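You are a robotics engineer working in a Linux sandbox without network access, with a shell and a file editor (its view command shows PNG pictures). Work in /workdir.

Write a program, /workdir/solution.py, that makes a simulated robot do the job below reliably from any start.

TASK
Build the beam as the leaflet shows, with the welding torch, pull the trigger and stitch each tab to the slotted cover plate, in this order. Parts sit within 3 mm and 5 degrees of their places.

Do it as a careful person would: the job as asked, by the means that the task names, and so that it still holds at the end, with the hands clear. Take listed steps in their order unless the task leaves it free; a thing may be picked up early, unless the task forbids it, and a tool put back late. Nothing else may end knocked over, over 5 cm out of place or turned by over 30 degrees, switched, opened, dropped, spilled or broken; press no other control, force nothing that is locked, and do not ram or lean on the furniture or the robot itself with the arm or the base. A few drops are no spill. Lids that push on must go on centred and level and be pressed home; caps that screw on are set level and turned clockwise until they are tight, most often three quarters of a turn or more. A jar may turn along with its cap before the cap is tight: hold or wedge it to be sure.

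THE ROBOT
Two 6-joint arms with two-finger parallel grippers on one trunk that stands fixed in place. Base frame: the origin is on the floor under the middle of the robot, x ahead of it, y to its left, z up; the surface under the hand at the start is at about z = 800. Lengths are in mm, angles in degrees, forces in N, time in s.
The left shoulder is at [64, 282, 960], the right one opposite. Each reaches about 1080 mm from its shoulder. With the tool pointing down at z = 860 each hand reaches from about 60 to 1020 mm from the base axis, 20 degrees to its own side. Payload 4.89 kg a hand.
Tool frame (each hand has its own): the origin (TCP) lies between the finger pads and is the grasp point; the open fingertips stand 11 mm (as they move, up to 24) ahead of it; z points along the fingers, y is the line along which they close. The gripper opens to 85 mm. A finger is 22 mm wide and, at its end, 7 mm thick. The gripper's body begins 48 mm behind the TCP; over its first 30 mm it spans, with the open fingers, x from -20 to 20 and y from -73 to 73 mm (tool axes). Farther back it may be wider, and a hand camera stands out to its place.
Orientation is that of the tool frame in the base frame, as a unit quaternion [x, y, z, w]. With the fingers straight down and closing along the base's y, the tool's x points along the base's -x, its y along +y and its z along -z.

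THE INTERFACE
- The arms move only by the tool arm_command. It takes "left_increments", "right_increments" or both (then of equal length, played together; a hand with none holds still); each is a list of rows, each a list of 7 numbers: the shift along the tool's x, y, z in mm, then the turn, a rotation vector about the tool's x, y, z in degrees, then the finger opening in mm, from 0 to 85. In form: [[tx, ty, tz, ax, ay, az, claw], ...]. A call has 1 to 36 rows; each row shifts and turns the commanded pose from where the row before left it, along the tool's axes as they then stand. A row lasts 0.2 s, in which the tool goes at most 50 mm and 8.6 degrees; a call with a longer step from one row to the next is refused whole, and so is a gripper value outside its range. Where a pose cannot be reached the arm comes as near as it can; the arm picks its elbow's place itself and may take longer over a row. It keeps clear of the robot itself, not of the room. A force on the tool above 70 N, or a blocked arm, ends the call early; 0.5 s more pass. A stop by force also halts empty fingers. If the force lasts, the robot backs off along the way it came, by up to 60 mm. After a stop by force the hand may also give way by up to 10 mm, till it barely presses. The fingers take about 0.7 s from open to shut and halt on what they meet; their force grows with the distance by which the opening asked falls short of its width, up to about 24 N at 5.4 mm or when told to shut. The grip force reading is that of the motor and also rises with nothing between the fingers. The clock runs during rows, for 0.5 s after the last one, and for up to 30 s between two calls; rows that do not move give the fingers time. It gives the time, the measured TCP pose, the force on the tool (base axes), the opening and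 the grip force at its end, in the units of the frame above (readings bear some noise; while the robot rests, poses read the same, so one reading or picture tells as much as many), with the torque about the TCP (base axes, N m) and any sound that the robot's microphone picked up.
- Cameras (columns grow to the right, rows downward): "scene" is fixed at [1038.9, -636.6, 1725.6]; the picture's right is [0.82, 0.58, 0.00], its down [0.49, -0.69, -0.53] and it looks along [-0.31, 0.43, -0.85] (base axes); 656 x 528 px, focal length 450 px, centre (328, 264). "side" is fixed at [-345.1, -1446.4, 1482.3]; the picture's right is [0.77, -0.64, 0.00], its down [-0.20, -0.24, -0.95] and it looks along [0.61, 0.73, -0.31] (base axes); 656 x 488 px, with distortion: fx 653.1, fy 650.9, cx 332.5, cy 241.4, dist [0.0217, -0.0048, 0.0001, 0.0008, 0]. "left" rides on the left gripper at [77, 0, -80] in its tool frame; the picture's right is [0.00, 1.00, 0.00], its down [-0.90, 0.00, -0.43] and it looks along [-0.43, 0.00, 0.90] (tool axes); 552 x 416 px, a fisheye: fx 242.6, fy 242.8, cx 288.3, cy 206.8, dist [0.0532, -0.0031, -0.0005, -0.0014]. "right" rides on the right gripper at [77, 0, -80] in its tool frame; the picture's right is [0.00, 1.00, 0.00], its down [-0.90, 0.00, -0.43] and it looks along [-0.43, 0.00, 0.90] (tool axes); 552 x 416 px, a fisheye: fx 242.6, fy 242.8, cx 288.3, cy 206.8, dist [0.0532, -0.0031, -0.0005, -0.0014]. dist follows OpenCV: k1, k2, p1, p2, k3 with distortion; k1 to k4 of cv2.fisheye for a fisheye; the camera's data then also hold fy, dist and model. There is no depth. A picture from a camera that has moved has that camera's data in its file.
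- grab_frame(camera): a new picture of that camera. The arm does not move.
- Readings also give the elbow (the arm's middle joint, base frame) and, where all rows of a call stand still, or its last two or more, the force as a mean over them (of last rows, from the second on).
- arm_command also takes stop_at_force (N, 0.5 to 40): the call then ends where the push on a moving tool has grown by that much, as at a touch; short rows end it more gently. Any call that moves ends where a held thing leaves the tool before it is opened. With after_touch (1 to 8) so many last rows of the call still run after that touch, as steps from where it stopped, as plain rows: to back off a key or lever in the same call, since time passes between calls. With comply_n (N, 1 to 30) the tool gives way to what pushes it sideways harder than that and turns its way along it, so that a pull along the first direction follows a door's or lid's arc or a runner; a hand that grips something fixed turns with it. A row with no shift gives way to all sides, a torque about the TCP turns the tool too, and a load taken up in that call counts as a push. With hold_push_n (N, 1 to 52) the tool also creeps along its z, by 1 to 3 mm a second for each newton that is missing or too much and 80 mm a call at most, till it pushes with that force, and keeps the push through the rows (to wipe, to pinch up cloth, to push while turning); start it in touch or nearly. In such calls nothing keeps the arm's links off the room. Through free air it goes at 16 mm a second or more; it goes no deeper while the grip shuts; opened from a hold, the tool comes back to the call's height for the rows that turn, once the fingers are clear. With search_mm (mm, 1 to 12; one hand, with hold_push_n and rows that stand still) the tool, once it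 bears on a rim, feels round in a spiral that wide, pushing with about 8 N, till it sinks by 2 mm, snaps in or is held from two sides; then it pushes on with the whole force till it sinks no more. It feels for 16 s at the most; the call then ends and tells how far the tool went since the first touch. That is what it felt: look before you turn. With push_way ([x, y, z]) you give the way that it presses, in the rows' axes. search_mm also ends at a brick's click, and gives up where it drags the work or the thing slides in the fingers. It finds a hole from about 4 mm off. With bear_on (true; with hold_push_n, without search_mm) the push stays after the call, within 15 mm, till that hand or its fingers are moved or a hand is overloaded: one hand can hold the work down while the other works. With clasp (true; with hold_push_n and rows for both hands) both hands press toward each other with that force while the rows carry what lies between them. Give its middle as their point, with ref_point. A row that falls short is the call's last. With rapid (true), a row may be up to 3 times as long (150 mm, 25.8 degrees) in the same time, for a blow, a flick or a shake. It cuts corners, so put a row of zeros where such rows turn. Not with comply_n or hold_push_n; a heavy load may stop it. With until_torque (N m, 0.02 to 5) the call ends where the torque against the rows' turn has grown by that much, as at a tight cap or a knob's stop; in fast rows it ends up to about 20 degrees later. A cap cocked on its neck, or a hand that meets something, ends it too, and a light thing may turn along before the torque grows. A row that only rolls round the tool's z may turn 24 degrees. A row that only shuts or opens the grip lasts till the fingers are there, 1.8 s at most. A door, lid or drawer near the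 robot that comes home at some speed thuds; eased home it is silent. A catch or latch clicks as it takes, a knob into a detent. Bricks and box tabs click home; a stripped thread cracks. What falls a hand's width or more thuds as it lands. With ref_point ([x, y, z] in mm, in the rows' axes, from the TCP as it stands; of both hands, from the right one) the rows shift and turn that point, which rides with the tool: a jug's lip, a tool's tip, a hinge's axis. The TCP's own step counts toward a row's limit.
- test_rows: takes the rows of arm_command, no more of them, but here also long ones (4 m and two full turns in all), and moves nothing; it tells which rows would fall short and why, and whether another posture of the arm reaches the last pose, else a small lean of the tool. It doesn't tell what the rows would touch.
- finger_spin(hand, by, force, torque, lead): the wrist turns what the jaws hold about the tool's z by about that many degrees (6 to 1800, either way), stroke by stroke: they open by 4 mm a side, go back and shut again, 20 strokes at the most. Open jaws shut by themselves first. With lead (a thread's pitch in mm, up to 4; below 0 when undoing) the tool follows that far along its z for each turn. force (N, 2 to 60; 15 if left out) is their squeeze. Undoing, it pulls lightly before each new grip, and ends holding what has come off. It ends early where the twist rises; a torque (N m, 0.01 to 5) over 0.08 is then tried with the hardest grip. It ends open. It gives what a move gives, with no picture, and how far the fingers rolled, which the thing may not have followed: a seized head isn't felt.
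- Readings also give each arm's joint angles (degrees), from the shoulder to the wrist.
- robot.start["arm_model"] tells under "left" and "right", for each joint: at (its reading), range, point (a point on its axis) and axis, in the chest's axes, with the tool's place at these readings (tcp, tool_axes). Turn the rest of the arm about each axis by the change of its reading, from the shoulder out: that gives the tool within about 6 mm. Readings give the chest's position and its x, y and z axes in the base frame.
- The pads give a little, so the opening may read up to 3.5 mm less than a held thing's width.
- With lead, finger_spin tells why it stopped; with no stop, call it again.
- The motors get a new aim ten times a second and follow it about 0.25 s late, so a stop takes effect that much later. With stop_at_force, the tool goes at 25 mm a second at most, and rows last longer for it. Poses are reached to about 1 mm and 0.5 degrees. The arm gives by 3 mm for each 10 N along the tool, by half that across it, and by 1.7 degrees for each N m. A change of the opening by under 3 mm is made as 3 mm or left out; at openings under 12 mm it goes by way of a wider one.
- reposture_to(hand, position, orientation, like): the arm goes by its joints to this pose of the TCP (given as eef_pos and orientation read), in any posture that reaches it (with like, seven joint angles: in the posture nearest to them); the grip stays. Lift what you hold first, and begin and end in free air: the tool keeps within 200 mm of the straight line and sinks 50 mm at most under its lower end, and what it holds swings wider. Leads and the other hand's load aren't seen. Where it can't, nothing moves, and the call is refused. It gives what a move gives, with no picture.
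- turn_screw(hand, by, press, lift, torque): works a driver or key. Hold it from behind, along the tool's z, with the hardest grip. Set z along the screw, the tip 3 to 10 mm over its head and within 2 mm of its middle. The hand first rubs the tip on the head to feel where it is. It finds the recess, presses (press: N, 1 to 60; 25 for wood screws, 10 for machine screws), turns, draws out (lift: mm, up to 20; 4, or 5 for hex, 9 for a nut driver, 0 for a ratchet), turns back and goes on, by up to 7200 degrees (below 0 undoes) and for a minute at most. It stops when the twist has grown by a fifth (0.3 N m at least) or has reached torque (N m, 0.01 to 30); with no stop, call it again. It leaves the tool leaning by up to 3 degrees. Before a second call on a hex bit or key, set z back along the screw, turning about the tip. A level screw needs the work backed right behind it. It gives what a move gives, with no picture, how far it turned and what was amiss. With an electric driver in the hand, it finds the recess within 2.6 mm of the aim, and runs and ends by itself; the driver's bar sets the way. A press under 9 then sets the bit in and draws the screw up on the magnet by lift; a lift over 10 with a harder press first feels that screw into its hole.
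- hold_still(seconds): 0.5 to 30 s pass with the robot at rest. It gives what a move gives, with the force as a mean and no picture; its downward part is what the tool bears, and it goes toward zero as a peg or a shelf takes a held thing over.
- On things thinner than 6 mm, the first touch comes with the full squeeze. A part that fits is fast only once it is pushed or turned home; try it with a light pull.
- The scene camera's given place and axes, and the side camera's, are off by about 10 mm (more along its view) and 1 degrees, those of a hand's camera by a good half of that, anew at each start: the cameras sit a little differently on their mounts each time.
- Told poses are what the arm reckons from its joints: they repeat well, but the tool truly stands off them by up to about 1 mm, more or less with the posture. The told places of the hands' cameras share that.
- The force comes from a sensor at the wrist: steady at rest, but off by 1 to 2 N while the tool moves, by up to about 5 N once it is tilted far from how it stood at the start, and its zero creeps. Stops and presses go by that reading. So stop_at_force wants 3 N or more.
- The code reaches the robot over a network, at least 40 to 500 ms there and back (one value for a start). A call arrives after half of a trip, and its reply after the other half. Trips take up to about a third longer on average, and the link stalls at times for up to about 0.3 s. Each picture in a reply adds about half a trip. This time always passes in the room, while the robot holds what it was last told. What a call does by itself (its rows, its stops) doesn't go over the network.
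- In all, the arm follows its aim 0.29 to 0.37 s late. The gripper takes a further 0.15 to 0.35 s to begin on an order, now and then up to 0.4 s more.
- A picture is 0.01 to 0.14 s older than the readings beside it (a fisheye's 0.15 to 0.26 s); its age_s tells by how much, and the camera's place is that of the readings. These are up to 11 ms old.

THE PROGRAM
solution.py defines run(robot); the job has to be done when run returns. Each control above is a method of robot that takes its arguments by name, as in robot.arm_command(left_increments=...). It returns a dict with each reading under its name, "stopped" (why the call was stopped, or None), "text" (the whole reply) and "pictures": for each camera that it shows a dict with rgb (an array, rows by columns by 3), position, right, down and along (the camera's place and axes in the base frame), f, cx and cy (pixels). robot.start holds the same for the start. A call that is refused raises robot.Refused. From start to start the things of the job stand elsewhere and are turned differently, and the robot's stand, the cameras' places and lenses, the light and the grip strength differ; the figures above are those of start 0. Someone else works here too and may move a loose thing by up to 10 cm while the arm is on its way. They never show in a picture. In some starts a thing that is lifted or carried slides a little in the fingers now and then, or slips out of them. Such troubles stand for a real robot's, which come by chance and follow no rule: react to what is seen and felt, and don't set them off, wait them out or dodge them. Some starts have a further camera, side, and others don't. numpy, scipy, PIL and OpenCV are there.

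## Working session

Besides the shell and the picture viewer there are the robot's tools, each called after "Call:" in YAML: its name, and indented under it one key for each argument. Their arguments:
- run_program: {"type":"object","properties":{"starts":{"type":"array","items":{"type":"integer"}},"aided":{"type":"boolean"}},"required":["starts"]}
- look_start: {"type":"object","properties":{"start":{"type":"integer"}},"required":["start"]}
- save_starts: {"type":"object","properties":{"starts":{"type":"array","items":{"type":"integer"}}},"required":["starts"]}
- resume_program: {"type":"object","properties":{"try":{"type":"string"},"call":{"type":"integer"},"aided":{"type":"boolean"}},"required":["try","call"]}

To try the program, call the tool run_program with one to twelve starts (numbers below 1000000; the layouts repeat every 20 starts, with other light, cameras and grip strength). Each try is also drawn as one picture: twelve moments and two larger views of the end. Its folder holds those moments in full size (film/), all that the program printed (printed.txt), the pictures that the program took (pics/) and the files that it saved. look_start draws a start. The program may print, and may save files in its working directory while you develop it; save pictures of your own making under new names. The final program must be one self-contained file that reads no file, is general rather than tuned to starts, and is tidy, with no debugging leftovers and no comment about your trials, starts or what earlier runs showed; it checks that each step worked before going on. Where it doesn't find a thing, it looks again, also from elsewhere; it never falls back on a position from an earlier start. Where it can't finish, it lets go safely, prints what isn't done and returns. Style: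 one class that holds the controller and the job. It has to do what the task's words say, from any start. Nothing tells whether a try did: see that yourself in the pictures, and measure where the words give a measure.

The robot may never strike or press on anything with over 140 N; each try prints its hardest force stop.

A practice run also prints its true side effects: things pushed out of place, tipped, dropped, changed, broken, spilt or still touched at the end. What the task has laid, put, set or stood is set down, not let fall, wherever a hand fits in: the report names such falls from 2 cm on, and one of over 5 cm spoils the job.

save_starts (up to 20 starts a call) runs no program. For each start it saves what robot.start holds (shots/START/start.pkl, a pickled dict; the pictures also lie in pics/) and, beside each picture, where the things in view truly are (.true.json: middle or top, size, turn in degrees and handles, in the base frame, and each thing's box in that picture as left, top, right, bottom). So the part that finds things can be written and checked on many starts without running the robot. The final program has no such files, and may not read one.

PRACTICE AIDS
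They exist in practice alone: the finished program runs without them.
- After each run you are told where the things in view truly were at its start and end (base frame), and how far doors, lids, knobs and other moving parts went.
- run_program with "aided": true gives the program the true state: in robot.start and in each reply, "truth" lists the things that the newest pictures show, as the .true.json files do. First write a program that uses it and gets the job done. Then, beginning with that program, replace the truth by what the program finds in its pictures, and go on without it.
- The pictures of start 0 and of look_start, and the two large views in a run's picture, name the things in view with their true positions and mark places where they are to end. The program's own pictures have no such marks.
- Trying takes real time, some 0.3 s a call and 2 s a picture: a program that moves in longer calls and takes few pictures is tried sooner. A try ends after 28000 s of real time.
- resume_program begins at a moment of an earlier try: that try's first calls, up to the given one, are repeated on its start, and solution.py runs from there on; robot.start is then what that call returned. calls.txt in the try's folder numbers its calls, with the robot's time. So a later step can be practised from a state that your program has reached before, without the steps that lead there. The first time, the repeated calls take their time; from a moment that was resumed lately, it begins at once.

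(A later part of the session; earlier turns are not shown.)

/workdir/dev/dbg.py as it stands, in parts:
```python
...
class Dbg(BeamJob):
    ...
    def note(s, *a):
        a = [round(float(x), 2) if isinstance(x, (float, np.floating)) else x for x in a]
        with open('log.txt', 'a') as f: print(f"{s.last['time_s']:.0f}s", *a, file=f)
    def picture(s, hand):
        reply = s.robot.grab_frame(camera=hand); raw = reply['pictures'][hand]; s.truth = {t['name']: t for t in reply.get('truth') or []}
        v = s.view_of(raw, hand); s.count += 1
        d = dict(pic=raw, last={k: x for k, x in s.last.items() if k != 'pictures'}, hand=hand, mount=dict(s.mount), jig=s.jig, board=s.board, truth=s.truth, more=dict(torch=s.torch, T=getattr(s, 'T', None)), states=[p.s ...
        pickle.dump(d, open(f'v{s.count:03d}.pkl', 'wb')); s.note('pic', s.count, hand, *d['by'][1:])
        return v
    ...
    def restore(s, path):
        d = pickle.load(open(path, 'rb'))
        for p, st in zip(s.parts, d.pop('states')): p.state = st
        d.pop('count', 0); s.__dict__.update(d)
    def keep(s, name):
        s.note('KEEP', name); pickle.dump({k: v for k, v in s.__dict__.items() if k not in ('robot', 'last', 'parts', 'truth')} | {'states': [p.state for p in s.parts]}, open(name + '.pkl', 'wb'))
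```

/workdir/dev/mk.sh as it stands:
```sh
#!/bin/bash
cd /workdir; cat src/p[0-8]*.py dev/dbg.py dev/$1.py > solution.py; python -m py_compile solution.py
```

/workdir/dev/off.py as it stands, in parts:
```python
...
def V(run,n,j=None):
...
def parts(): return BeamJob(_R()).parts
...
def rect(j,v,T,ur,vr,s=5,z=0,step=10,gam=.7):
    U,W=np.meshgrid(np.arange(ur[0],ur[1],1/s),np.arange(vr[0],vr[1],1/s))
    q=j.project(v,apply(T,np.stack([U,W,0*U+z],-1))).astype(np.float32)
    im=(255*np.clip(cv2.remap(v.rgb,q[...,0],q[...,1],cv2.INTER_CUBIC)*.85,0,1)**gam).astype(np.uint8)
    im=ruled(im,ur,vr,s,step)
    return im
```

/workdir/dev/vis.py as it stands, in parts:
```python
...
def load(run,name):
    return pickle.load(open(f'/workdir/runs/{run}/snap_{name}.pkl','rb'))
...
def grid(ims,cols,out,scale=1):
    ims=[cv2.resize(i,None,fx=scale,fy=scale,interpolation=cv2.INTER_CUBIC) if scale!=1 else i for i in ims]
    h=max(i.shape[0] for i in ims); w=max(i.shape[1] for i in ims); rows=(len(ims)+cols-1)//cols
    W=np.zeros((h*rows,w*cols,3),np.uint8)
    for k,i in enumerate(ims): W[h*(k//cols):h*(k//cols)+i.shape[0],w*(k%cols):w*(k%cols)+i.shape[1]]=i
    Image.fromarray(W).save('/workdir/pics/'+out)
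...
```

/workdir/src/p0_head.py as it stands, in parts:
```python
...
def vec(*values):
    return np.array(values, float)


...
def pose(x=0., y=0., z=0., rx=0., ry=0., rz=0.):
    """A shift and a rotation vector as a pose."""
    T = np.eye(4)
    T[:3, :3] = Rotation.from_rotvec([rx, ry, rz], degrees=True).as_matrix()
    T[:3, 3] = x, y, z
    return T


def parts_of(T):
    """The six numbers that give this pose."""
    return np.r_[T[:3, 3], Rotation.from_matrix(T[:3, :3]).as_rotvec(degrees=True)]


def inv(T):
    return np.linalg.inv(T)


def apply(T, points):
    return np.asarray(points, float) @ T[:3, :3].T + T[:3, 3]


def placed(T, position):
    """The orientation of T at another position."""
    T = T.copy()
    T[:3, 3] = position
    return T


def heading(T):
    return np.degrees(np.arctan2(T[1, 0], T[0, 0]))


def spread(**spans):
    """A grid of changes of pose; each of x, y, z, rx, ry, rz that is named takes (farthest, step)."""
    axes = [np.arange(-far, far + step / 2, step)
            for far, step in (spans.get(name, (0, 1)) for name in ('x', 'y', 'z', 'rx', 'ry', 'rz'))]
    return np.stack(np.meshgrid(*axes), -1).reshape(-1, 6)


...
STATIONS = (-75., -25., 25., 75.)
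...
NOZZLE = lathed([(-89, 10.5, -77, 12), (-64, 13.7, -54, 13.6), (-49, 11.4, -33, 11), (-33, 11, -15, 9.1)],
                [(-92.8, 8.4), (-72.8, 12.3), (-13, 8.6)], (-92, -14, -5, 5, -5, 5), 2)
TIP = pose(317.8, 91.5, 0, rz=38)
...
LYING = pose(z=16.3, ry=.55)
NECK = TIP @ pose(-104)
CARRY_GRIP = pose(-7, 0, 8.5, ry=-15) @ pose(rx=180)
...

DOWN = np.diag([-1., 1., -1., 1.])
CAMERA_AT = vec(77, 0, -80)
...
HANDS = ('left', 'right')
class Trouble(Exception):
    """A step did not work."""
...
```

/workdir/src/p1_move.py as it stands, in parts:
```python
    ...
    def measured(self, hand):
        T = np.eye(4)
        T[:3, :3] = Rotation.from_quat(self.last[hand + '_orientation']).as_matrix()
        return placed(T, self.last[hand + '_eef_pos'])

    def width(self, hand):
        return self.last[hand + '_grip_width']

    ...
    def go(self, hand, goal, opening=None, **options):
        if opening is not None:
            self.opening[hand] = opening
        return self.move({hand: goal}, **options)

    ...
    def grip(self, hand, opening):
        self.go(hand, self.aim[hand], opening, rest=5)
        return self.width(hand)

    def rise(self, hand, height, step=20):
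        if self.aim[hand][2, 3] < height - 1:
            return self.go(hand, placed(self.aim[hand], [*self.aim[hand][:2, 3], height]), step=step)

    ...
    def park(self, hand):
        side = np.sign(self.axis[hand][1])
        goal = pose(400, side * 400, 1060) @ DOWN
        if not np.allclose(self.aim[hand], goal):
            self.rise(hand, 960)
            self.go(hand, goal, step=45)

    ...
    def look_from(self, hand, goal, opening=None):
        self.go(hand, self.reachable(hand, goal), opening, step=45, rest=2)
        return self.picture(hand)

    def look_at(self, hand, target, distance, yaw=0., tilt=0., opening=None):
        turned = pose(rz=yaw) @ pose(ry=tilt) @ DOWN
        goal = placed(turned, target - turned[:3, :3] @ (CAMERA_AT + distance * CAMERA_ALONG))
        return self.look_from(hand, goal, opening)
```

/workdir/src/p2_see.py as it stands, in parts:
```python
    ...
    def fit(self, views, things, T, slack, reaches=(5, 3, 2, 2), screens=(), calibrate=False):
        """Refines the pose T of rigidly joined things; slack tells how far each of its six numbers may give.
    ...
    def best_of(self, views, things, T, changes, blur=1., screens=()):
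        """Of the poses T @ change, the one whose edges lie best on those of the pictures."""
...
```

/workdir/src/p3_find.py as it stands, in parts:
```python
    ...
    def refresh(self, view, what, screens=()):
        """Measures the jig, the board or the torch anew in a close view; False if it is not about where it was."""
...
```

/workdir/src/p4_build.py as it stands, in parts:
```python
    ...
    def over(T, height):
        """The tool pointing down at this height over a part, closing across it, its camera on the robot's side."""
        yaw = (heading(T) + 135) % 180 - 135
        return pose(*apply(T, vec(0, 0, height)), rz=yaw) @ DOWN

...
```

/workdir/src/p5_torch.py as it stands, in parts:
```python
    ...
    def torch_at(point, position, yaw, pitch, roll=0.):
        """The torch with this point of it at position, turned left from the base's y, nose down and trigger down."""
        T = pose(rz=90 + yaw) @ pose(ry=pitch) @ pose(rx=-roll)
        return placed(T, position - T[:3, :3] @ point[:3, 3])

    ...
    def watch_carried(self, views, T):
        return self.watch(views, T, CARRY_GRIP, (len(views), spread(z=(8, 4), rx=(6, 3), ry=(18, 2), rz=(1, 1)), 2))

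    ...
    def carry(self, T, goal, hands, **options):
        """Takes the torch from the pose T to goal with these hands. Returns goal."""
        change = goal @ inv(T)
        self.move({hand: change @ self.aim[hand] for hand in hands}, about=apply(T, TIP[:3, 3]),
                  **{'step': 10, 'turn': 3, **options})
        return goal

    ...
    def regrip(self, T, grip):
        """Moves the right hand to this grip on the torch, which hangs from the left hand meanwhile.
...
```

View /workdir/pics/a.png

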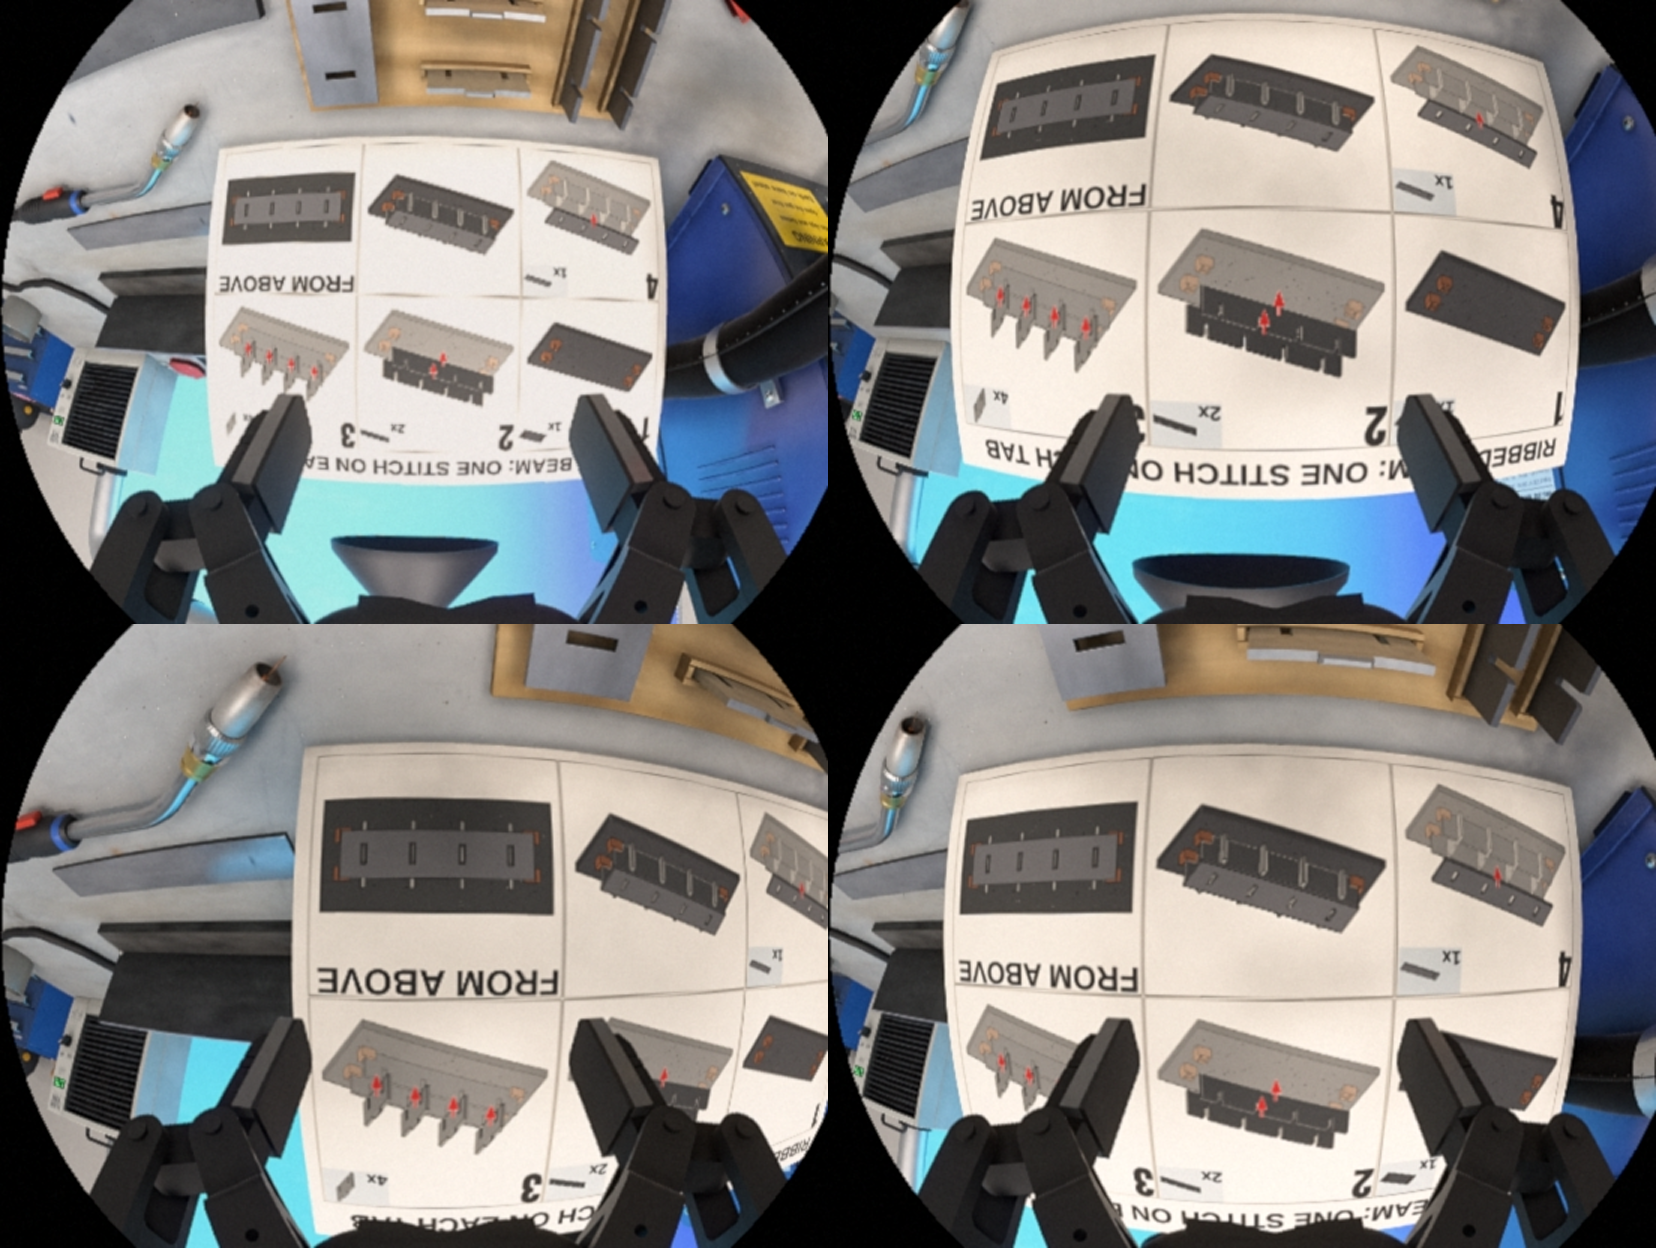

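View /workdir/pics/b.png

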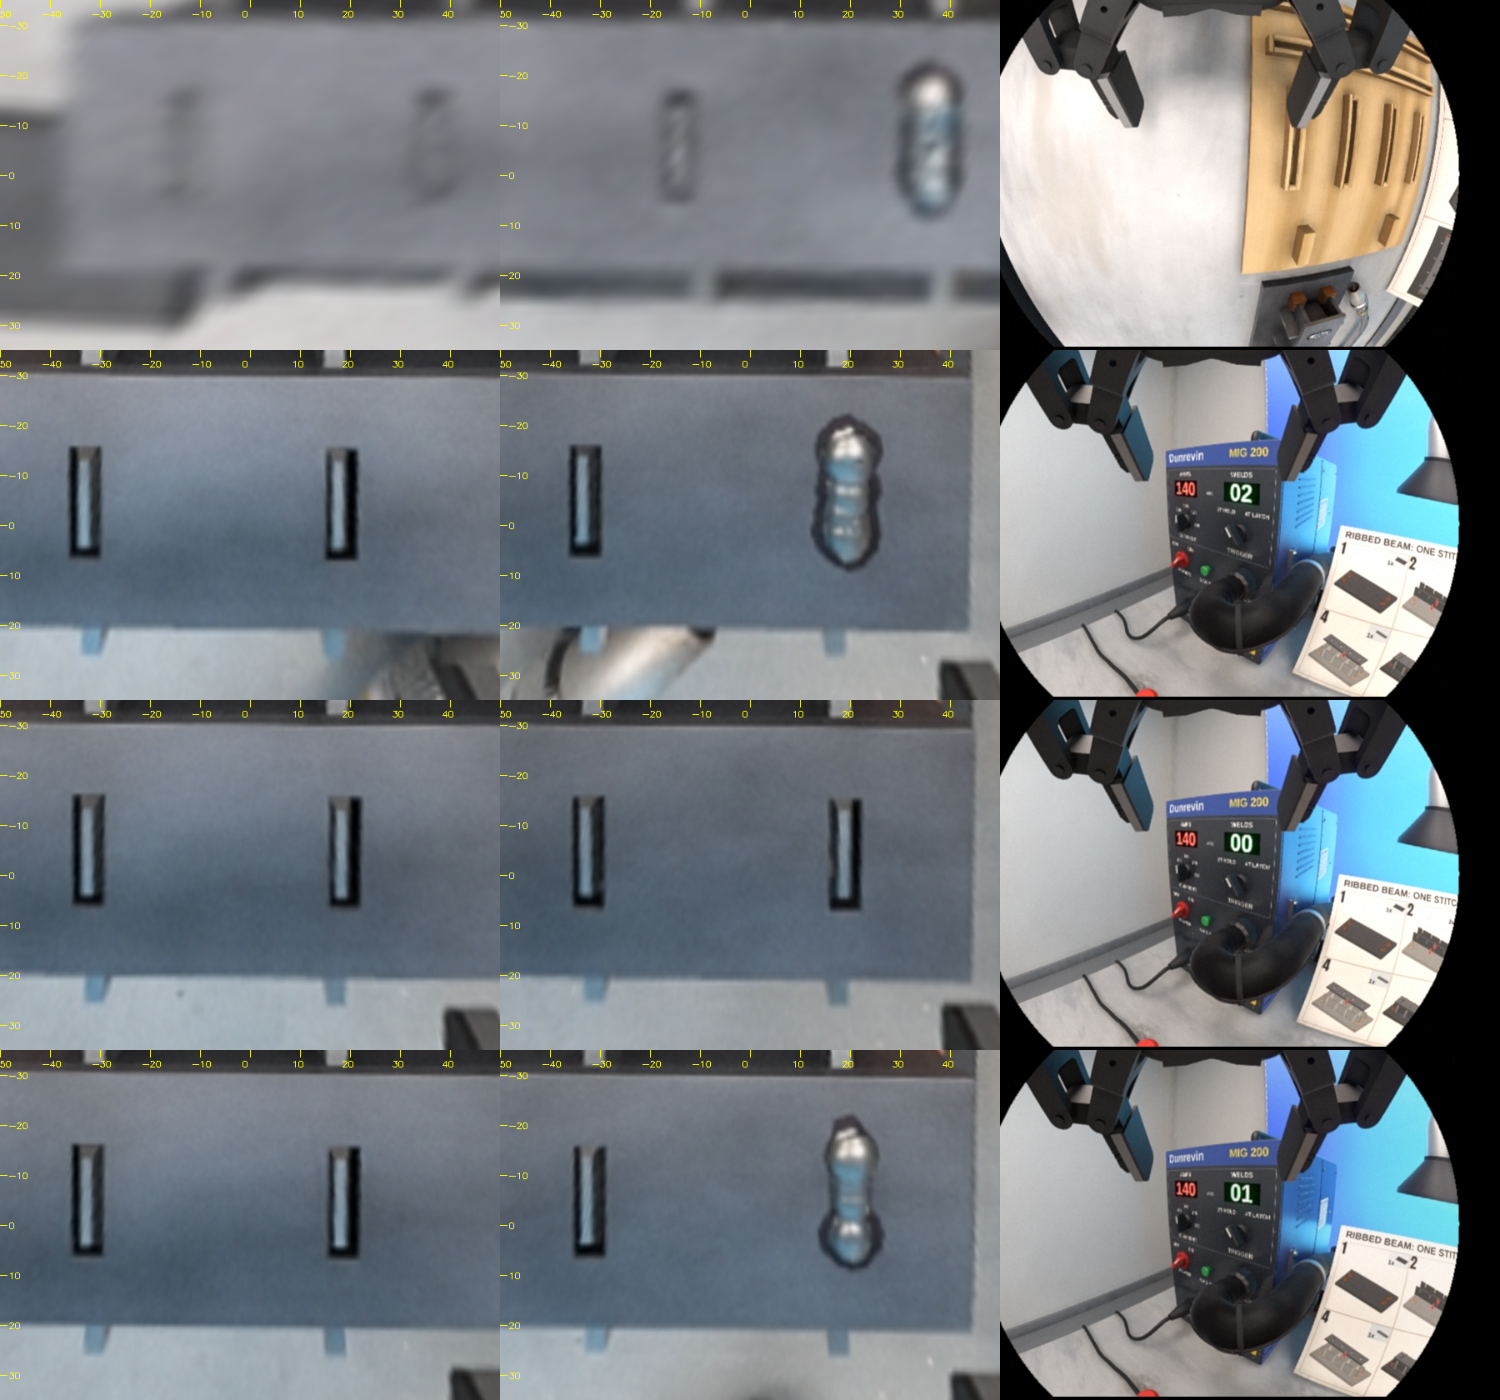

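```bash
cd /workdir; python - <<'E'
s=open('src/p5_torch.py').read()
s+='''
    def hand_back(self, T):
        """Takes the hanging torch's weight in the right hand and frees the left one. Returns the torch's pose."""
        T = self.regrip(T, CARRY_GRIP)
        if self.width('right') < 28:
            raise Trouble('the handle of the torch was missed')
        T = self.carry(T, self.torch_at(NECK, apply(T, NECK[:3, 3]), heading(T) - 90, -3), HANDS, rest=2)
        self.grip('left', 55)
        self.go('left', self.aim['left'] @ pose(z=-60), step=15)
        views = [self.look_from('left', self.aim['left'] @ pose(20, 70, -10)), self.picture('right')]
        self.park('left')
        return self.watch_carried(views, T)

    def lay_down(self, T):
        """Sets the torch down where it lay, and takes the right hand away."""
        home = self.torch @ LYING
        T = self.carry(T, placed(home, [*home[:2, 3], T[2, 3]]), ['right'])
        T = self.carry(T, pose(z=30) @ home, ['right'], rest=3)
        self.carry(T, pose(z=-6) @ home, ['right'], step=4, stop_at_force=8)
        self.note('laid', parts_of(inv(home @ CARRY_GRIP) @ self.measured('right')), self.last['right_force'])
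        self.grip('right', 65)
        self.go('right', self.aim['right'] @ pose(z=-50), step=10)
        self.park('right')
'''
open('src/p5_torch.py','w').write(s)
E
cat > src/p6_weld.py <<'E'

    # ------------------------------------------------------------------ welding

    def shift(self, steps):
        """Moves both hands alike, a row for each of these steps along the jig's axes."""
        steps = np.array(steps, float) @ self.jig[:3, :3].T
        rows = {hand + '_increments': [[*map(float, step @ self.aim[hand][:3, :3]), 0., 0., 0., self.opening[hand]]
                                       for step in steps] for hand in HANDS}
        self.last = self.robot.arm_command(**rows)
        for hand in HANDS:
            self.aim[hand] = self.measured(hand) if self.last['stopped'] else pose(*steps.sum(0)) @ self.aim[hand]
        if self.last['stopped']:
            raise Trouble('the torch was blocked')

    def tip(self):
        """Where the wire's tip is, in the jig's frame."""
        return apply(inv(self.jig) @ self.measured('left') @ self.in_left, TIP[:3, 3])

    def tip_to(self, *point):
        way = vec(*point) - self.tip()
        count = min(30, int(np.linalg.norm(way) / 8) + 1)
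        self.shift([way / count] * count + [(0, 0, 0)] * 3)

    def sight(self):
        """Measures the nozzle and the beam in one picture of the left camera, and returns that view."""
        view = self.picture('left')
        nozzle, G = [(NOZZLE, inv(NECK) @ TIP)], view.tool @ self.in_left @ NECK
        G = self.best_of([view], nozzle, G, spread(x=(4, 2), z=(8, 2), ry=(8, 1), rz=(3, 1)), 1.2)
        G, share = self.fit([view], nozzle, G, (4, 4, 4, 0, 4, 4), (4, 3, 2, 2))
        self.note('wire', parts_of(inv(view.tool @ self.in_left @ NECK) @ G), share)
        if share < .6:
            raise Trouble('the nozzle is not where the hands should have it')
        self.in_left = inv(view.tool) @ G @ inv(NECK)
        view.screens.append((NOZZLE_SCREEN, G @ inv(NECK) @ TIP))
        beads = [(BEAD, self.jig @ pose(x)) for x in self.stitched]
        if not self.refresh(view, 'jig', beads):
            raise Trouble('the beam is not where it was')
        self.note('tip', self.tip(), 'elev', np.degrees(np.arcsin(-G[2, 0])))
        return view

    def stitch(self, x, half=8.5, speed=4., depth=1.5, aside=0.):
        """Draws the wire along the tab at x in one pass."""
        for height in (12, 5):
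            self.tip_to(x + aside, half, COVER_TOP + height)
            self.sight()
        count = round(2 * half / speed / .2)
        down = vec(x + aside, half, COVER_TOP - depth) - self.tip()
        self.shift([down / 4] * 4 + [(0, -2 * half / count, 0)] * count + [(0, 0, 0)] + [(0, 0, 7)] * 2)
        self.stitched.append(x)

    def swing(self, T, goal):
        """Takes the torch from T to goal with both hands, in stages. Each is (tip, yaw, pitch, roll)."""
        return T
E
python - <<'E'
s=open('/workdir/src/p6_weld.py').read()
s=s[:s.index('    def swing')].rstrip()+'\n'
open('/workdir/src/p6_weld.py','w').write(s)
s=open('/workdir/src/p0_head.py').read()
s=s.replace("DOWN = np.diag","""NOZZLE_SCREEN = vec(-100, -11, -12, 12, -12, 12, -13, 1, -1.2, 1.2, -1.2, 1.2).reshape(2, 3, 2)
COVER_TOP = 57.
BEAD = vec(-8, 8, -16, 16, 57.5, 58).reshape(1, 3, 2)

DOWN = np.diag""")
open('/workdir/src/p0_head.py','w').write(s)
E
cat > dev/r4.py <<'E'
def lift_test(j):
    j.rise('left', 1000)
    j.stitched = list(STATIONS)
    for x in (-50, 50): j.look_at('left', apply(j.jig, vec(x, 0, 57)), 130, 0, 0, 85)
    # the panel
    a = j.aim['left']
    j.go('left', placed(pose(rz=25) @ pose(ry=-75) @ DOWN, j.jig[:3, 3] + (-60, 400, 260)), step=30, rest=2); j.picture('left')
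    j.go('left', a, step=30)
    goal = j.over(j.jig @ j.parts[-1].place, 13)
    j.go('left', pose(z=40) @ goal, 75); j.go('left', goal, step=10); j.note(j.grip('left', 0))
    j.rise('left', goal[2, 3] + 60, step=4); j.go('left', j.aim['left'], rest=5); j.note(j.last['left_force'], j.width('left'))
def run(robot):
    j = Dbg(robot); j.restore('/workdir/runs/036_start6/hover.pkl')
    T = j.T; j.in_left = inv(j.measured('left')) @ T; j.stitched = []
    j.shift([(5, 0, 3)] * 8 + [(0, 0, 0)] * 2); j.sight()
    for x, k in zip(STATIONS, PARAMS): j.stitch(x, **k); j.picture('left')
    j.tip_to(75, 0, 95); j.picture('left')
    T = j.aim['left'] @ inv(pickle.load(open('/workdir/runs/036_start6/hover.pkl', 'rb'))['aim']['left']) @ T
    start = vec(519.4, 64.47, 957.76); goal = apply(T, TIP[:3, 3])
    for k in (.75, .5, .25, 0):
        T = j.carry(T, j.torch_at(TIP, start + k * (goal - start), 16 - 6 * k, -17 + 56 * k, 22 * k), HANDS)
    T = j.hand_back(T)
    j.lay_down(T)
    j.keep('laid')
    lift_test(j)
PARAMS = [dict(), dict(speed=10), dict(half=3, speed=4), dict(aside=4)]
E
dev/mk.sh r4
```

```text
(no output)
```

Call:
resume_program:
  try: "036_start6"
  call: 283
  aided: true

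```text
start 6: the program ran to its end; ended at 751 s after 76 calls; force stops 0; side effects: beam cover is still touched; picture: runs/038_start6/film.png
truly, at the start (base frame, mm): long notched rail middle [615.0, 347.0, 829.0], turned 0.0 degrees; long notched rail middle [615.0, 307.0, 829.0], turned 0.0 degrees; short cross rib middle [534.0, 237.0, 831.0], turned -90.0 degrees; short cross rib middle [588.0, 237.0, 831.0], turned -90.0 degrees; short cross rib middle [642.0, 237.0, 831.0], turned -90.0 degrees; short cross rib middle [696.0, 237.0, 831.0], turned -90.0 degrees; slotted cover plate middle [615.0, 141.0, 827.0], turned 0.0 degrees; welding torch middle [745.0, -191.0, 814.0], turned -144.0 degrees; beam jig middle [585.0, -35.0, 813.0], turned -90.0 degrees; trigger mode dial middle [730.0, 545.0, 1068.0], turned to 0.0 degrees (shut 0.0, open 70.0); steel test coupon middle [550.0, -235.0, 803.0], turned -86.0 degrees; steel test coupon middle [658.0, -241.0, 803.0], turned -109.0 degrees; gas nozzle middle [720.0, -17.0, 813.0], turned -144.0 degrees; gas test button middle [733.0, 612.0, 985.0], slid to -0.0 (shut 0.0, open 4.0); torch trigger middle [761.0, -268.0, 815.0], slid to -0.0 (shut 0.0, open 4.0); welding magnet middle [555.0, 426.0, 808.0], turned 10.0 degrees
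truly, at the end (base frame, mm): long notched rail middle [565.0, -36.0, 832.0], turned -90.0 degrees; long notched rail middle [604.0, -36.0, 890.0], turned -90.0 degrees; short cross rib middle [584.0, -110.0, 893.0], turned 1.0 degrees; short cross rib middle [584.0, -61.0, 894.0], turned 0.0 degrees; short cross rib middle [584.0, -11.0, 894.0], turned 0.0 degrees; short cross rib middle [584.0, 39.0, 893.0], turned 0.0 degrees; slotted cover plate middle [585.0, -36.0, 914.0], turned -90.0 degrees; welding torch middle [743.0, -190.0, 814.0], turned -144.0 degrees; beam jig middle [585.0, -35.0, 813.0], turned -90.0 degrees; gas nozzle middle [718.0, -16.0, 813.0], turned -144.0 degrees; steel test coupon middle [550.0, -235.0, 803.0], turned -86.0 degrees; steel test coupon middle [658.0, -241.0, 803.0], turned -109.0 degrees; wire brush middle [545.0, -500.0, 820.0], turned 93.0 degrees; beam parts board middle [615.0, 235.0, 812.0], turned -90.0 degrees; torch trigger middle [760.0, -267.0, 815.0], slid to -0.0 (shut 0.0, open 4.0); flat steel plate middle [873.0, -168.0, 803.0], turned -92.0 degrees
truly, parts that move: trigger mode dial turns from 0 (shut) to 70 (open) degrees: 0 at the start, 0 to 0 on the way, 0 at the end; gas test button slides from 0 (shut) to 4 (open) mm: -0 at the start, -0 to -0 on the way, -0 at the end; torch trigger slides from 0 (shut) to 4 (open) mm: -0 at the start, -0 to 4 on the way, -0 at the end
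```

```bash
cd /workdir; cat runs/038_start6/log.txt | cut -c1-220; cat runs/038_start6/printed.txt | tail
```

```text
568s pic 1 left <module> run sight
568s wire [-0.41  0.78  3.83  0.01 -4.42 -0.37] 0.93
568s refresh jig [ 0.91 -0.43  0.38] 0.81
568s tip [-30.08   5.18 100.38] elev 38.46
578s pic 2 left run stitch sight
578s wire [ 0.01  0.11 -0.21 -0.   -0.33 -0.25] 0.94
578s refresh jig [0.22 0.22 0.18] 0.79
578s tip [-74.78   9.33  69.24] elev 38.11
584s pic 3 left run stitch sight
584s wire [ 0.03 -0.03  0.12 -0.   -0.34  0.14] 0.98
584s refresh jig [0.27 0.31 0.15] 0.71
584s tip [-74.34   8.47  62.96] elev 37.72
595s pic 4 left _run_code <module> run
599s pic 5 left run stitch sight
599s wire [ 0.   -0.03  0.23  0.   -0.41 -0.05] 0.93
599s refresh jig [-0.27 -0.28 -0.41] 0.81
599s tip [-24.21   7.64  69.9 ] elev 37.46
606s pic 6 left run stitch sight
606s wire [ 0.01  0.02  0.06  0.   -0.16 -0.13] 0.95
606s refresh jig [-0.1  -0.22  0.04] 0.78
606s tip [-23.98   8.79  62.59] elev 37.3
614s pic 7 left _run_code <module> run
618s pic 8 left run stitch sight
618s wire [ 0.05  0.01  0.13 -0.   -0.3  -0.07] 0.99
618s refresh jig [-0.26  0.26 -0.04] 0.81
618s tip [25.07  3.56 70.27] elev 37.07
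623s pic 9 left run stitch sight
623s wire [ 0.03 -0.02  0.22  0.    0.25  0.07] 0.96
623s refresh jig [ 0.17 -0.28  0.01] 0.79
623s tip [25.56  2.91 61.63] elev 37.27
630s pic 10 left _run_code <module> run
634s pic 11 left run stitch sight
634s wire [-0.06 -0.01  0.06  0.   -0.75 -0.08] 0.95
634s refresh jig [-0.25  0.23 -0.1 ] 0.77
634s tip [80.06  8.72 70.31] elev 36.65
638s pic 12 left run stitch sight
638s wire [-0.01 -0.   -0.04 -0.   -0.01  0.05] 0.94
638s refresh jig [-0.09 -0.19  0.01] 0.79
638s tip [79.78  8.31 62.57] elev 36.53
646s pic 13 left _run_code <module> run
650s pic 14 left _run_code <module> run
664s pic 15 left hand_back regrip watch_hanging
664s pic 16 right hand_back regrip watch_hanging
664s watch [-0.22 -1.21  1.45 -0.21  1.91 -0.97] 0.8
664s    ypr [ 14.85 -16.48   0.99] H [ 687.84 -203.78  867.81] tip [521.18  67.78 956.42] trigger [-1.02  0.15 -0.8 ] -0.0  nozzle [-0.79  0.22 -0.5 ] 
672s pic 17 left hand_back regrip watch_hanging
672s pic 18 right hand_back regrip watch_hanging
672s watch [-0.06  0.   -0.46  0.16 -0.37 -0.02] 0.89
672s    ypr [ 14.84 -16.66   0.63] H [ 687.74 -203.45  866.45] tip [521.26  67.71 956.61] trigger [-0.97  0.12  0.32] -0.0  nozzle [ 0.17  0.02 -0.78] 
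684s regrip 35.5 37.5 [-1.3, 0.4, -0.2] 290.0, -431.1, 1317.0]
right joints allow a turn about the tool's z of: [100.0, -240.0]
chest position: [0.1, -0.1, 960.0]
chest axes: [[1.0, 0.0, -0.0001], [0.0, 1.0, 0.0001], [0.0001, -0.0001, 1.0]]
694s pic 19 left run hand_back look_from
694s pic 20 right <module> run hand_back
698s watch [-1.03 -0.16  0.73 -0.06  0.59  1.34] 0.93
698s    ypr [13.52 -3.59 -0.37] H [ 690.3  -213.29  920.51] tip [527.18  73.67 941.  ] trigger [-0.62 -0.01 -0.41] -0.0
710s laid [ 1.43  0.56  0.23  0.14 -0.39 -1.18] [-1.1, 0.9, -4.6]
721s KEEP laid
725s pic 21 left lift_test look_at look_from
727s pic 22 left lift_test look_at look_from
732s pic 23 left <module> run lift_test
745s 49.9
751s [-0.7, -0.5, -9.3] 49.9
```

```bash
cd /workdir/dev; cat > bd.py <<'E'
from off import *
run=sys.argv[1]; ns=[int(a) for a in sys.argv[2:]]
ims=[]
for n in ns[:2]:
    j,v=V(run,n); ims.append(rect(j,v,j.jig,(-105,0) if n==ns[0] else (0,105),(-30,30),6,57))
if len(ns)>2:
    j,v=V(run,ns[2]); ims.append(np.ascontiguousarray(v.raw[::-1,::-1]))
grid(ims,3,'a.png')
E
python bd.py 038 21 22 23; python - <<'E'
from off import *
ims=[]
for n in (4,5,7,8,10,11,13,14):
    j,v=V('038',n); ims.append(cv2.resize(v.raw[0:200,120:380],None,fx=1.5,fy=1.5,interpolation=cv2.INTER_CUBIC))
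grid(ims,4,'b.png')
E
```

```text
(no output)
```

View /workdir/pics/a.png

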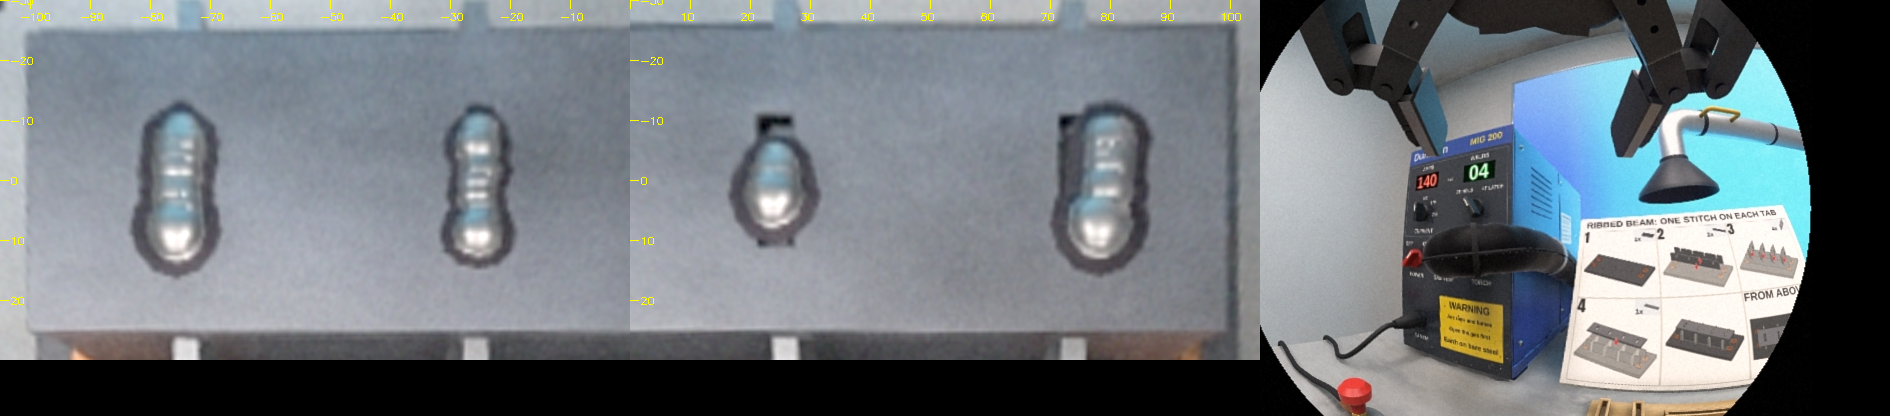

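View /workdir/pics/b.png

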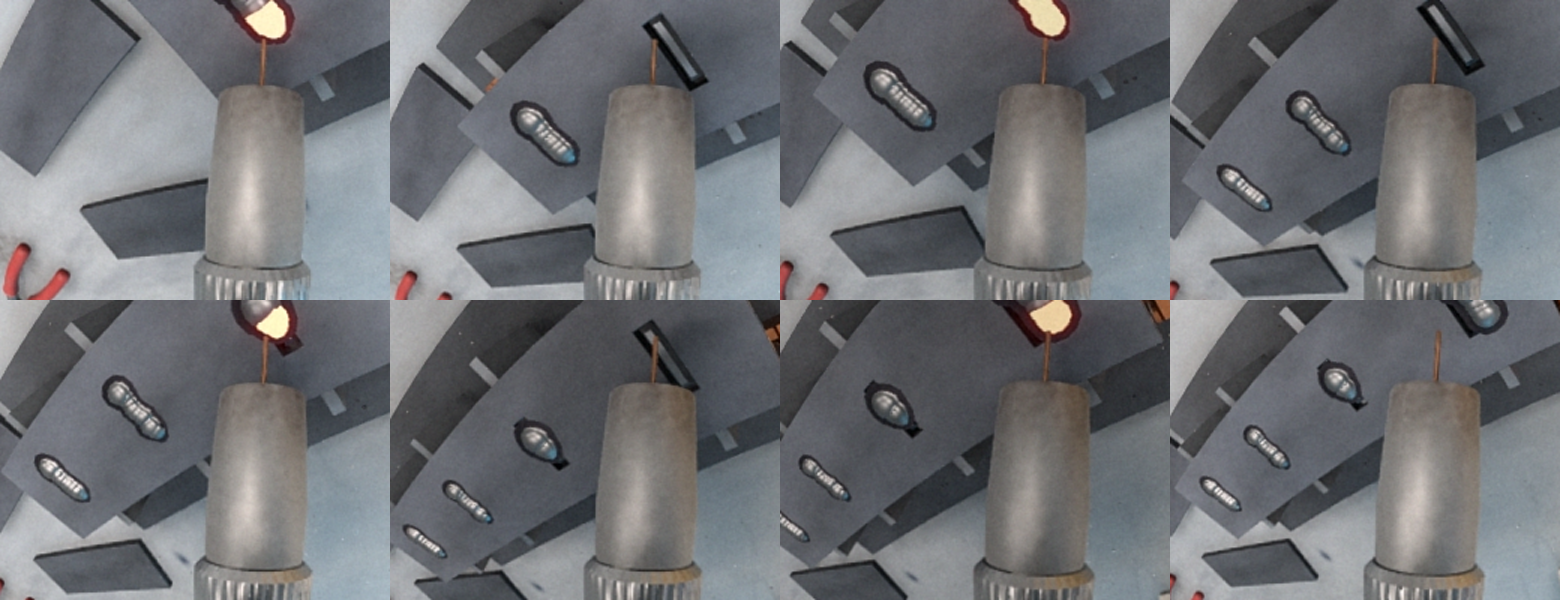

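```bash
cd /workdir/dev; cat k4.py; cat kin.py
```

```text
from k3 import *
def g2(F,O):
    P,R=grip(F,O,38,0,1,0); return P+23*R[:,2],R
JS=[A(685,-185,0),A(735,-135,0),A(585,-135,0),A(585,-35,0),A(685,15,0)]
for ypr in ((-3,42,18),(10,42,18),(-15,42,18),(-8,36,25),(5,36,25),(-8,32,28),(0,47,12)):
    print(ypr,angles(tframe(*ypr))[3],'H',-tframe(*ypr)@TIP)
    for lean in (0,8,15):
        w,a,b=check(ypr,lambda F,O:neck(F,O,lean,104,0),g2,JS)
        print('  neck',lean,w,a[3:6],b[3:6],a[9:],b[9:])
from base import *
M = pickle.load(open('/workdir/shots/0/start.pkl','rb'))['arm_model']
CH = A(0,0,960)
IDX=[0,1,3,4,5,6]
def fk(h,q,full=False):
    m=M[h]; R=np.eye(3); t=np.zeros(3); ax=[]; pt=[]
    for i,v in zip(IDX,q):
        a=np.array(m['axis'][i]); a=a/np.linalg.norm(a); p=np.array(m['point'][i])
        ax.append(R@a); pt.append(R@p+t+CH)
        Q=Rot.from_rotvec(a*np.radians(v-m['at'][i])).as_matrix()
        t=t+R@(p-Q@p); R=R@Q
    P=R@np.array(m['tcp'])+t+CH; O=R@np.array(m['tool_axes']).T
    return (P,O,np.array(ax),np.array(pt)) if full else (P,O)
def home(h): return np.array(M[h]['at'])[IDX]
def ik(h,P,O,q=None,it=60):
    q=home(h) if q is None else q.copy(); rg=np.array(M[h]['range'])[IDX]
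    for k in range(it):
        p,o,ax,pt=fk(h,q,True)
        e=np.r_[P-p,200*Rot.from_matrix(O@o.T).as_rotvec()]
        if np.linalg.norm(e)<0.1: break
        J=np.vstack([np.cross(ax,p-pt).T,200*ax.T])
        d=np.degrees(np.linalg.solve(J.T@J+25*np.eye(6),J.T@e)); d*=min(1,12/np.abs(d).max())
        q=np.clip(q+d,rg[:,0],rg[:,1])
    return q,np.linalg.norm(e)
def torch_frame(yaw,gam,roll):
    a=A(0,1,0); b=A(-1,0,0); n=A(0,0,1)
    Q=Rz(yaw)@Ry(-roll)@Rz(gam)
    return Q@a,Q@b,Q@n
def hand(a,b,n,lean,camside):
    z=np.sin(np.radians(lean))*a-np.cos(np.radians(lean))*n
    x=camside*(np.cos(np.radians(lean))*a+np.sin(np.radians(lean))*n)
    return np.array([x,np.cross(z,x),z]).T
def ext(h,P,O,flip=1):
    s=1 if h=='left' else -1
    W=P-242*O[:,2]-A(60,420*s,960); r=np.hypot(W[0],W[1]); d=127.
    rho=np.sqrt(r*r-d*d); th=np.arctan2(W[1],W[0])+s*np.arctan2(d,rho)
    u=A(np.cos(th),np.sin(th),0); l=s*A(np.sin(th),-np.cos(th),0)
    e=s*np.cross(l,O[:,2]); sn=np.linalg.norm(e); e=flip*e/sn
    return np.hypot(rho-100*e@u,W[2]-100*e[2]),np.degrees(np.arccos(l@O[:,2])),np.degrees(np.arctan2(e[2],e@u))
```

```bash
cd /workdir/dev; cat k3.py | head -50; grep -n "joint angles" -r ../runs/038_start6/printed.txt | head -2; python - <<'E'
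from off import *
for n in (2,12):
    j,v=V('038',n); print(j.last['left_joint angles'],j.last['right_joint angles'],j.last['left_elbow'],j.last['right_elbow'],parts_of(j.measured('left')),parts_of(j.measured('right')), j.measured('left')[:3,2], j.measured('right')[:3,2]); print(j.last['text'][-400:])
E
```

```text
from kin import *
exec(open('tx.py').read().split('class TX')[0])
np.set_printoptions(suppress=True,precision=0,linewidth=200)
def skel(h,q):
    P,O,ax,pt=fk(h,q,True)
    w1=pt[4]; w2=P-242*O[:,2]
    T=lambda *v:P+O@A(*v)
    return {'upper':(pt[1],pt[2]-ax[2]*(ax[2]@(pt[2]-pt[1])),58),'fore':(pt[2],pt[3],45),'w0':(pt[3]+15*ax[3],w1,45),'w1':(w1-15*ax[4],w2,45),'w2':(w2-15*O[:,2],T(0,0,-130),42),
      'body':(T(0,0,-130),T(0,0,-85),38),'cam':(T(77,-10,-88),T(77,10,-88),20),'f1':(T(0,50,-60),T(0,22,10),12),'f2':(T(0,-50,-60),T(0,-22,10),12)}
def pts(c): return np.linspace(c[0],c[1],9)
def low(S): return min(((min(c[0][2],c[1][2])-c[2],k) for k,c in S.items() if k[0]!='f' or k=='fore'))
def gap(S,T): return min(((np.linalg.norm(pts(c)[:,None]-pts(d)[None],axis=2).min()-c[2]-d[2],k+'-'+l) for k,c in S.items() for l,d in T.items()))
def leaf(S,J):
    best=1e9
    for k,c in S.items():
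        for p in pts(c):
            q=p-J; d=np.linalg.norm([max(0,180+max(0,p[2]-800)*.3-q[0]),max(0,35-q[1],q[1]-455),max(0,p[2]-1065)])-c[2]; best=min(best,d)
    return best
def neck(F,O,lean,t,tilt):
    d=F@A(.788,.616,0); n=Rot.from_rotvec(d*np.radians(tilt)).apply(F[:,2]); return O+F@TIP-t*d,hand(d,None,n,lean,1)
def grip(F,O,at,lean,cam,psi):
    a,b,n=F.T; return O+F@A(at,0,0),hand(a,None,np.cos(np.radians(psi))*n-np.sin(np.radians(psi))*b,lean,cam)
JS=[A(635,-185,0),A(685,-185,0),A(735,-135,0),A(585,-135,0),A(585,-35,0),A(685,15,0)]
def solve(h,P,R):
    # roll of the last joint is free here: pick the nearest solution
    q,e=ik(h,P,R,it=120)
    return q,e
def check(ypr,L,Rr,Js=JS,tabs=(-75,75)):
    F=tframe(*ypr); w=dict(extl=0,extr=0,zl=1e9,zr=1e9,gap=1e9,leaf=1e9,err=0); qs=[]
    for J in Js:
        for y in tabs:
            O=J+A(0,y,857)-F@TIP; S={}; qq=[]
            for h,f in (('left',L),('right',Rr)):
                P,R=f(F,O); q,e=solve(h,P,R); S[h]=skel(h,q); qq+=list(q)
                w['ext'+h[0]]=max(w['ext'+h[0]],ext(h,P,R)[0]); w['z'+h[0]]=min(w['z'+h[0]],low(S[h])[0]); w['err']=max(w['err'],e); w['leaf']=min(w['leaf'],leaf(S[h],J))
            w['gap']=min(w['gap'],gap(S['left'],S['right'])[0]); qs.append(qq)
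    qs=np.array(qs)
    return {k:round(v) for k,v in w.items()},qs.min(0),qs.max(0)
if __name__=='__main__':
    for ypr in ((-10,25,40),(-15,35,25),(-20,45,15),(-10,45,15),(-25,30,35),(-30,40,30)):
        print(ypr,angles(tframe(*ypr))[3],'H',-tframe(*ypr)@TIP)
        for lean,tilt in ((0,0),(0,20),(0,-20),(20,0),(20,20)):
            w,a,b=check(ypr,lambda F,O:neck(F,O,lean,105,tilt),lambda F,O:grip(F,O,40,30,1,0),JS[1:4])
            print('  neck',lean,tilt,w,a[3:6],b[3:6])
        for lean,psi in ((-40,0),(-25,0),(-25,-25)):
            w,a,b=check(ypr,lambda F,O:grip(F,O,50,lean,-1,psi),lambda F,O:grip(F,O,-60,25,-1,0),JS[1:4])
            print('  P',lean,psi,w,a[3:6],b[3:6])
[31.4, 38.3, 0.0, 84.8, 155.0, 78.0, 1.4] [10.4, 18.9, 0.0, 100.1, 146.2, 126.4, 73.9] [280.9, 276.9, 1294.1] [194.1, -388.1, 1361.9] [ 648.2  -155.4   931.     43.29  144.21  -27.39] [ 709.8  -311.1  1043.7    80.76  109.89  -11.18] [ 0.33 -0.45 -0.83] [ 0.47 -0.52 -0.72]
, -0.16]
right_grip_width: 41.6
right_finger_force: 20.4
right_joint angles: [10.4, 18.9, 0.0, 100.1, 146.2, 126.4, 73.9]
right_elbow: [194.1, -388.1, 1361.9]
left joints allow a turn about the tool's z of: [170.0, -170.0]
right joints allow a turn about the tool's z of: [100.0, -250.0]
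chest position: [0.3, -0.1, 960.0]
chest axes: [[1.0, 0.0, -0.0003], [0.0, 1.0, 0.0002], [0.0003, -0.0002, 1.0]]
[18.8, 28.4, 0.0, 103.1, 160.5, 71.6, -10.0] [23.9, 27.2, 0.0, 86.9, 131.0, 131.4, 90.3] [249.0, 347.9, 1333.9] [235.1, -335.0, 1338.0] [650.    -3.6  921.5   43.56 144.04 -27.36] [ 711.1  -160.1  1033.5    80.93  109.77  -10.89] [ 0.33 -0.45 -0.83] [ 0.47 -0.52 -0.72]
25, -0.24]
right_grip_width: 41.3
right_finger_force: 20.1
right_joint angles: [23.9, 27.2, 0.0, 86.9, 131.0, 131.4, 90.3]
right_elbow: [235.1, -335.0, 1338.0]
left joints allow a turn about the tool's z of: [160.0, -180.0]
right joints allow a turn about the tool's z of: [80.0, -260.0]
chest position: [0.2, -0.1, 960.0]
chest axes: [[1.0, 0.0, -0.0003], [0.0, 1.0, 0.0001], [0.0003, -0.0001, 1.0]]
```

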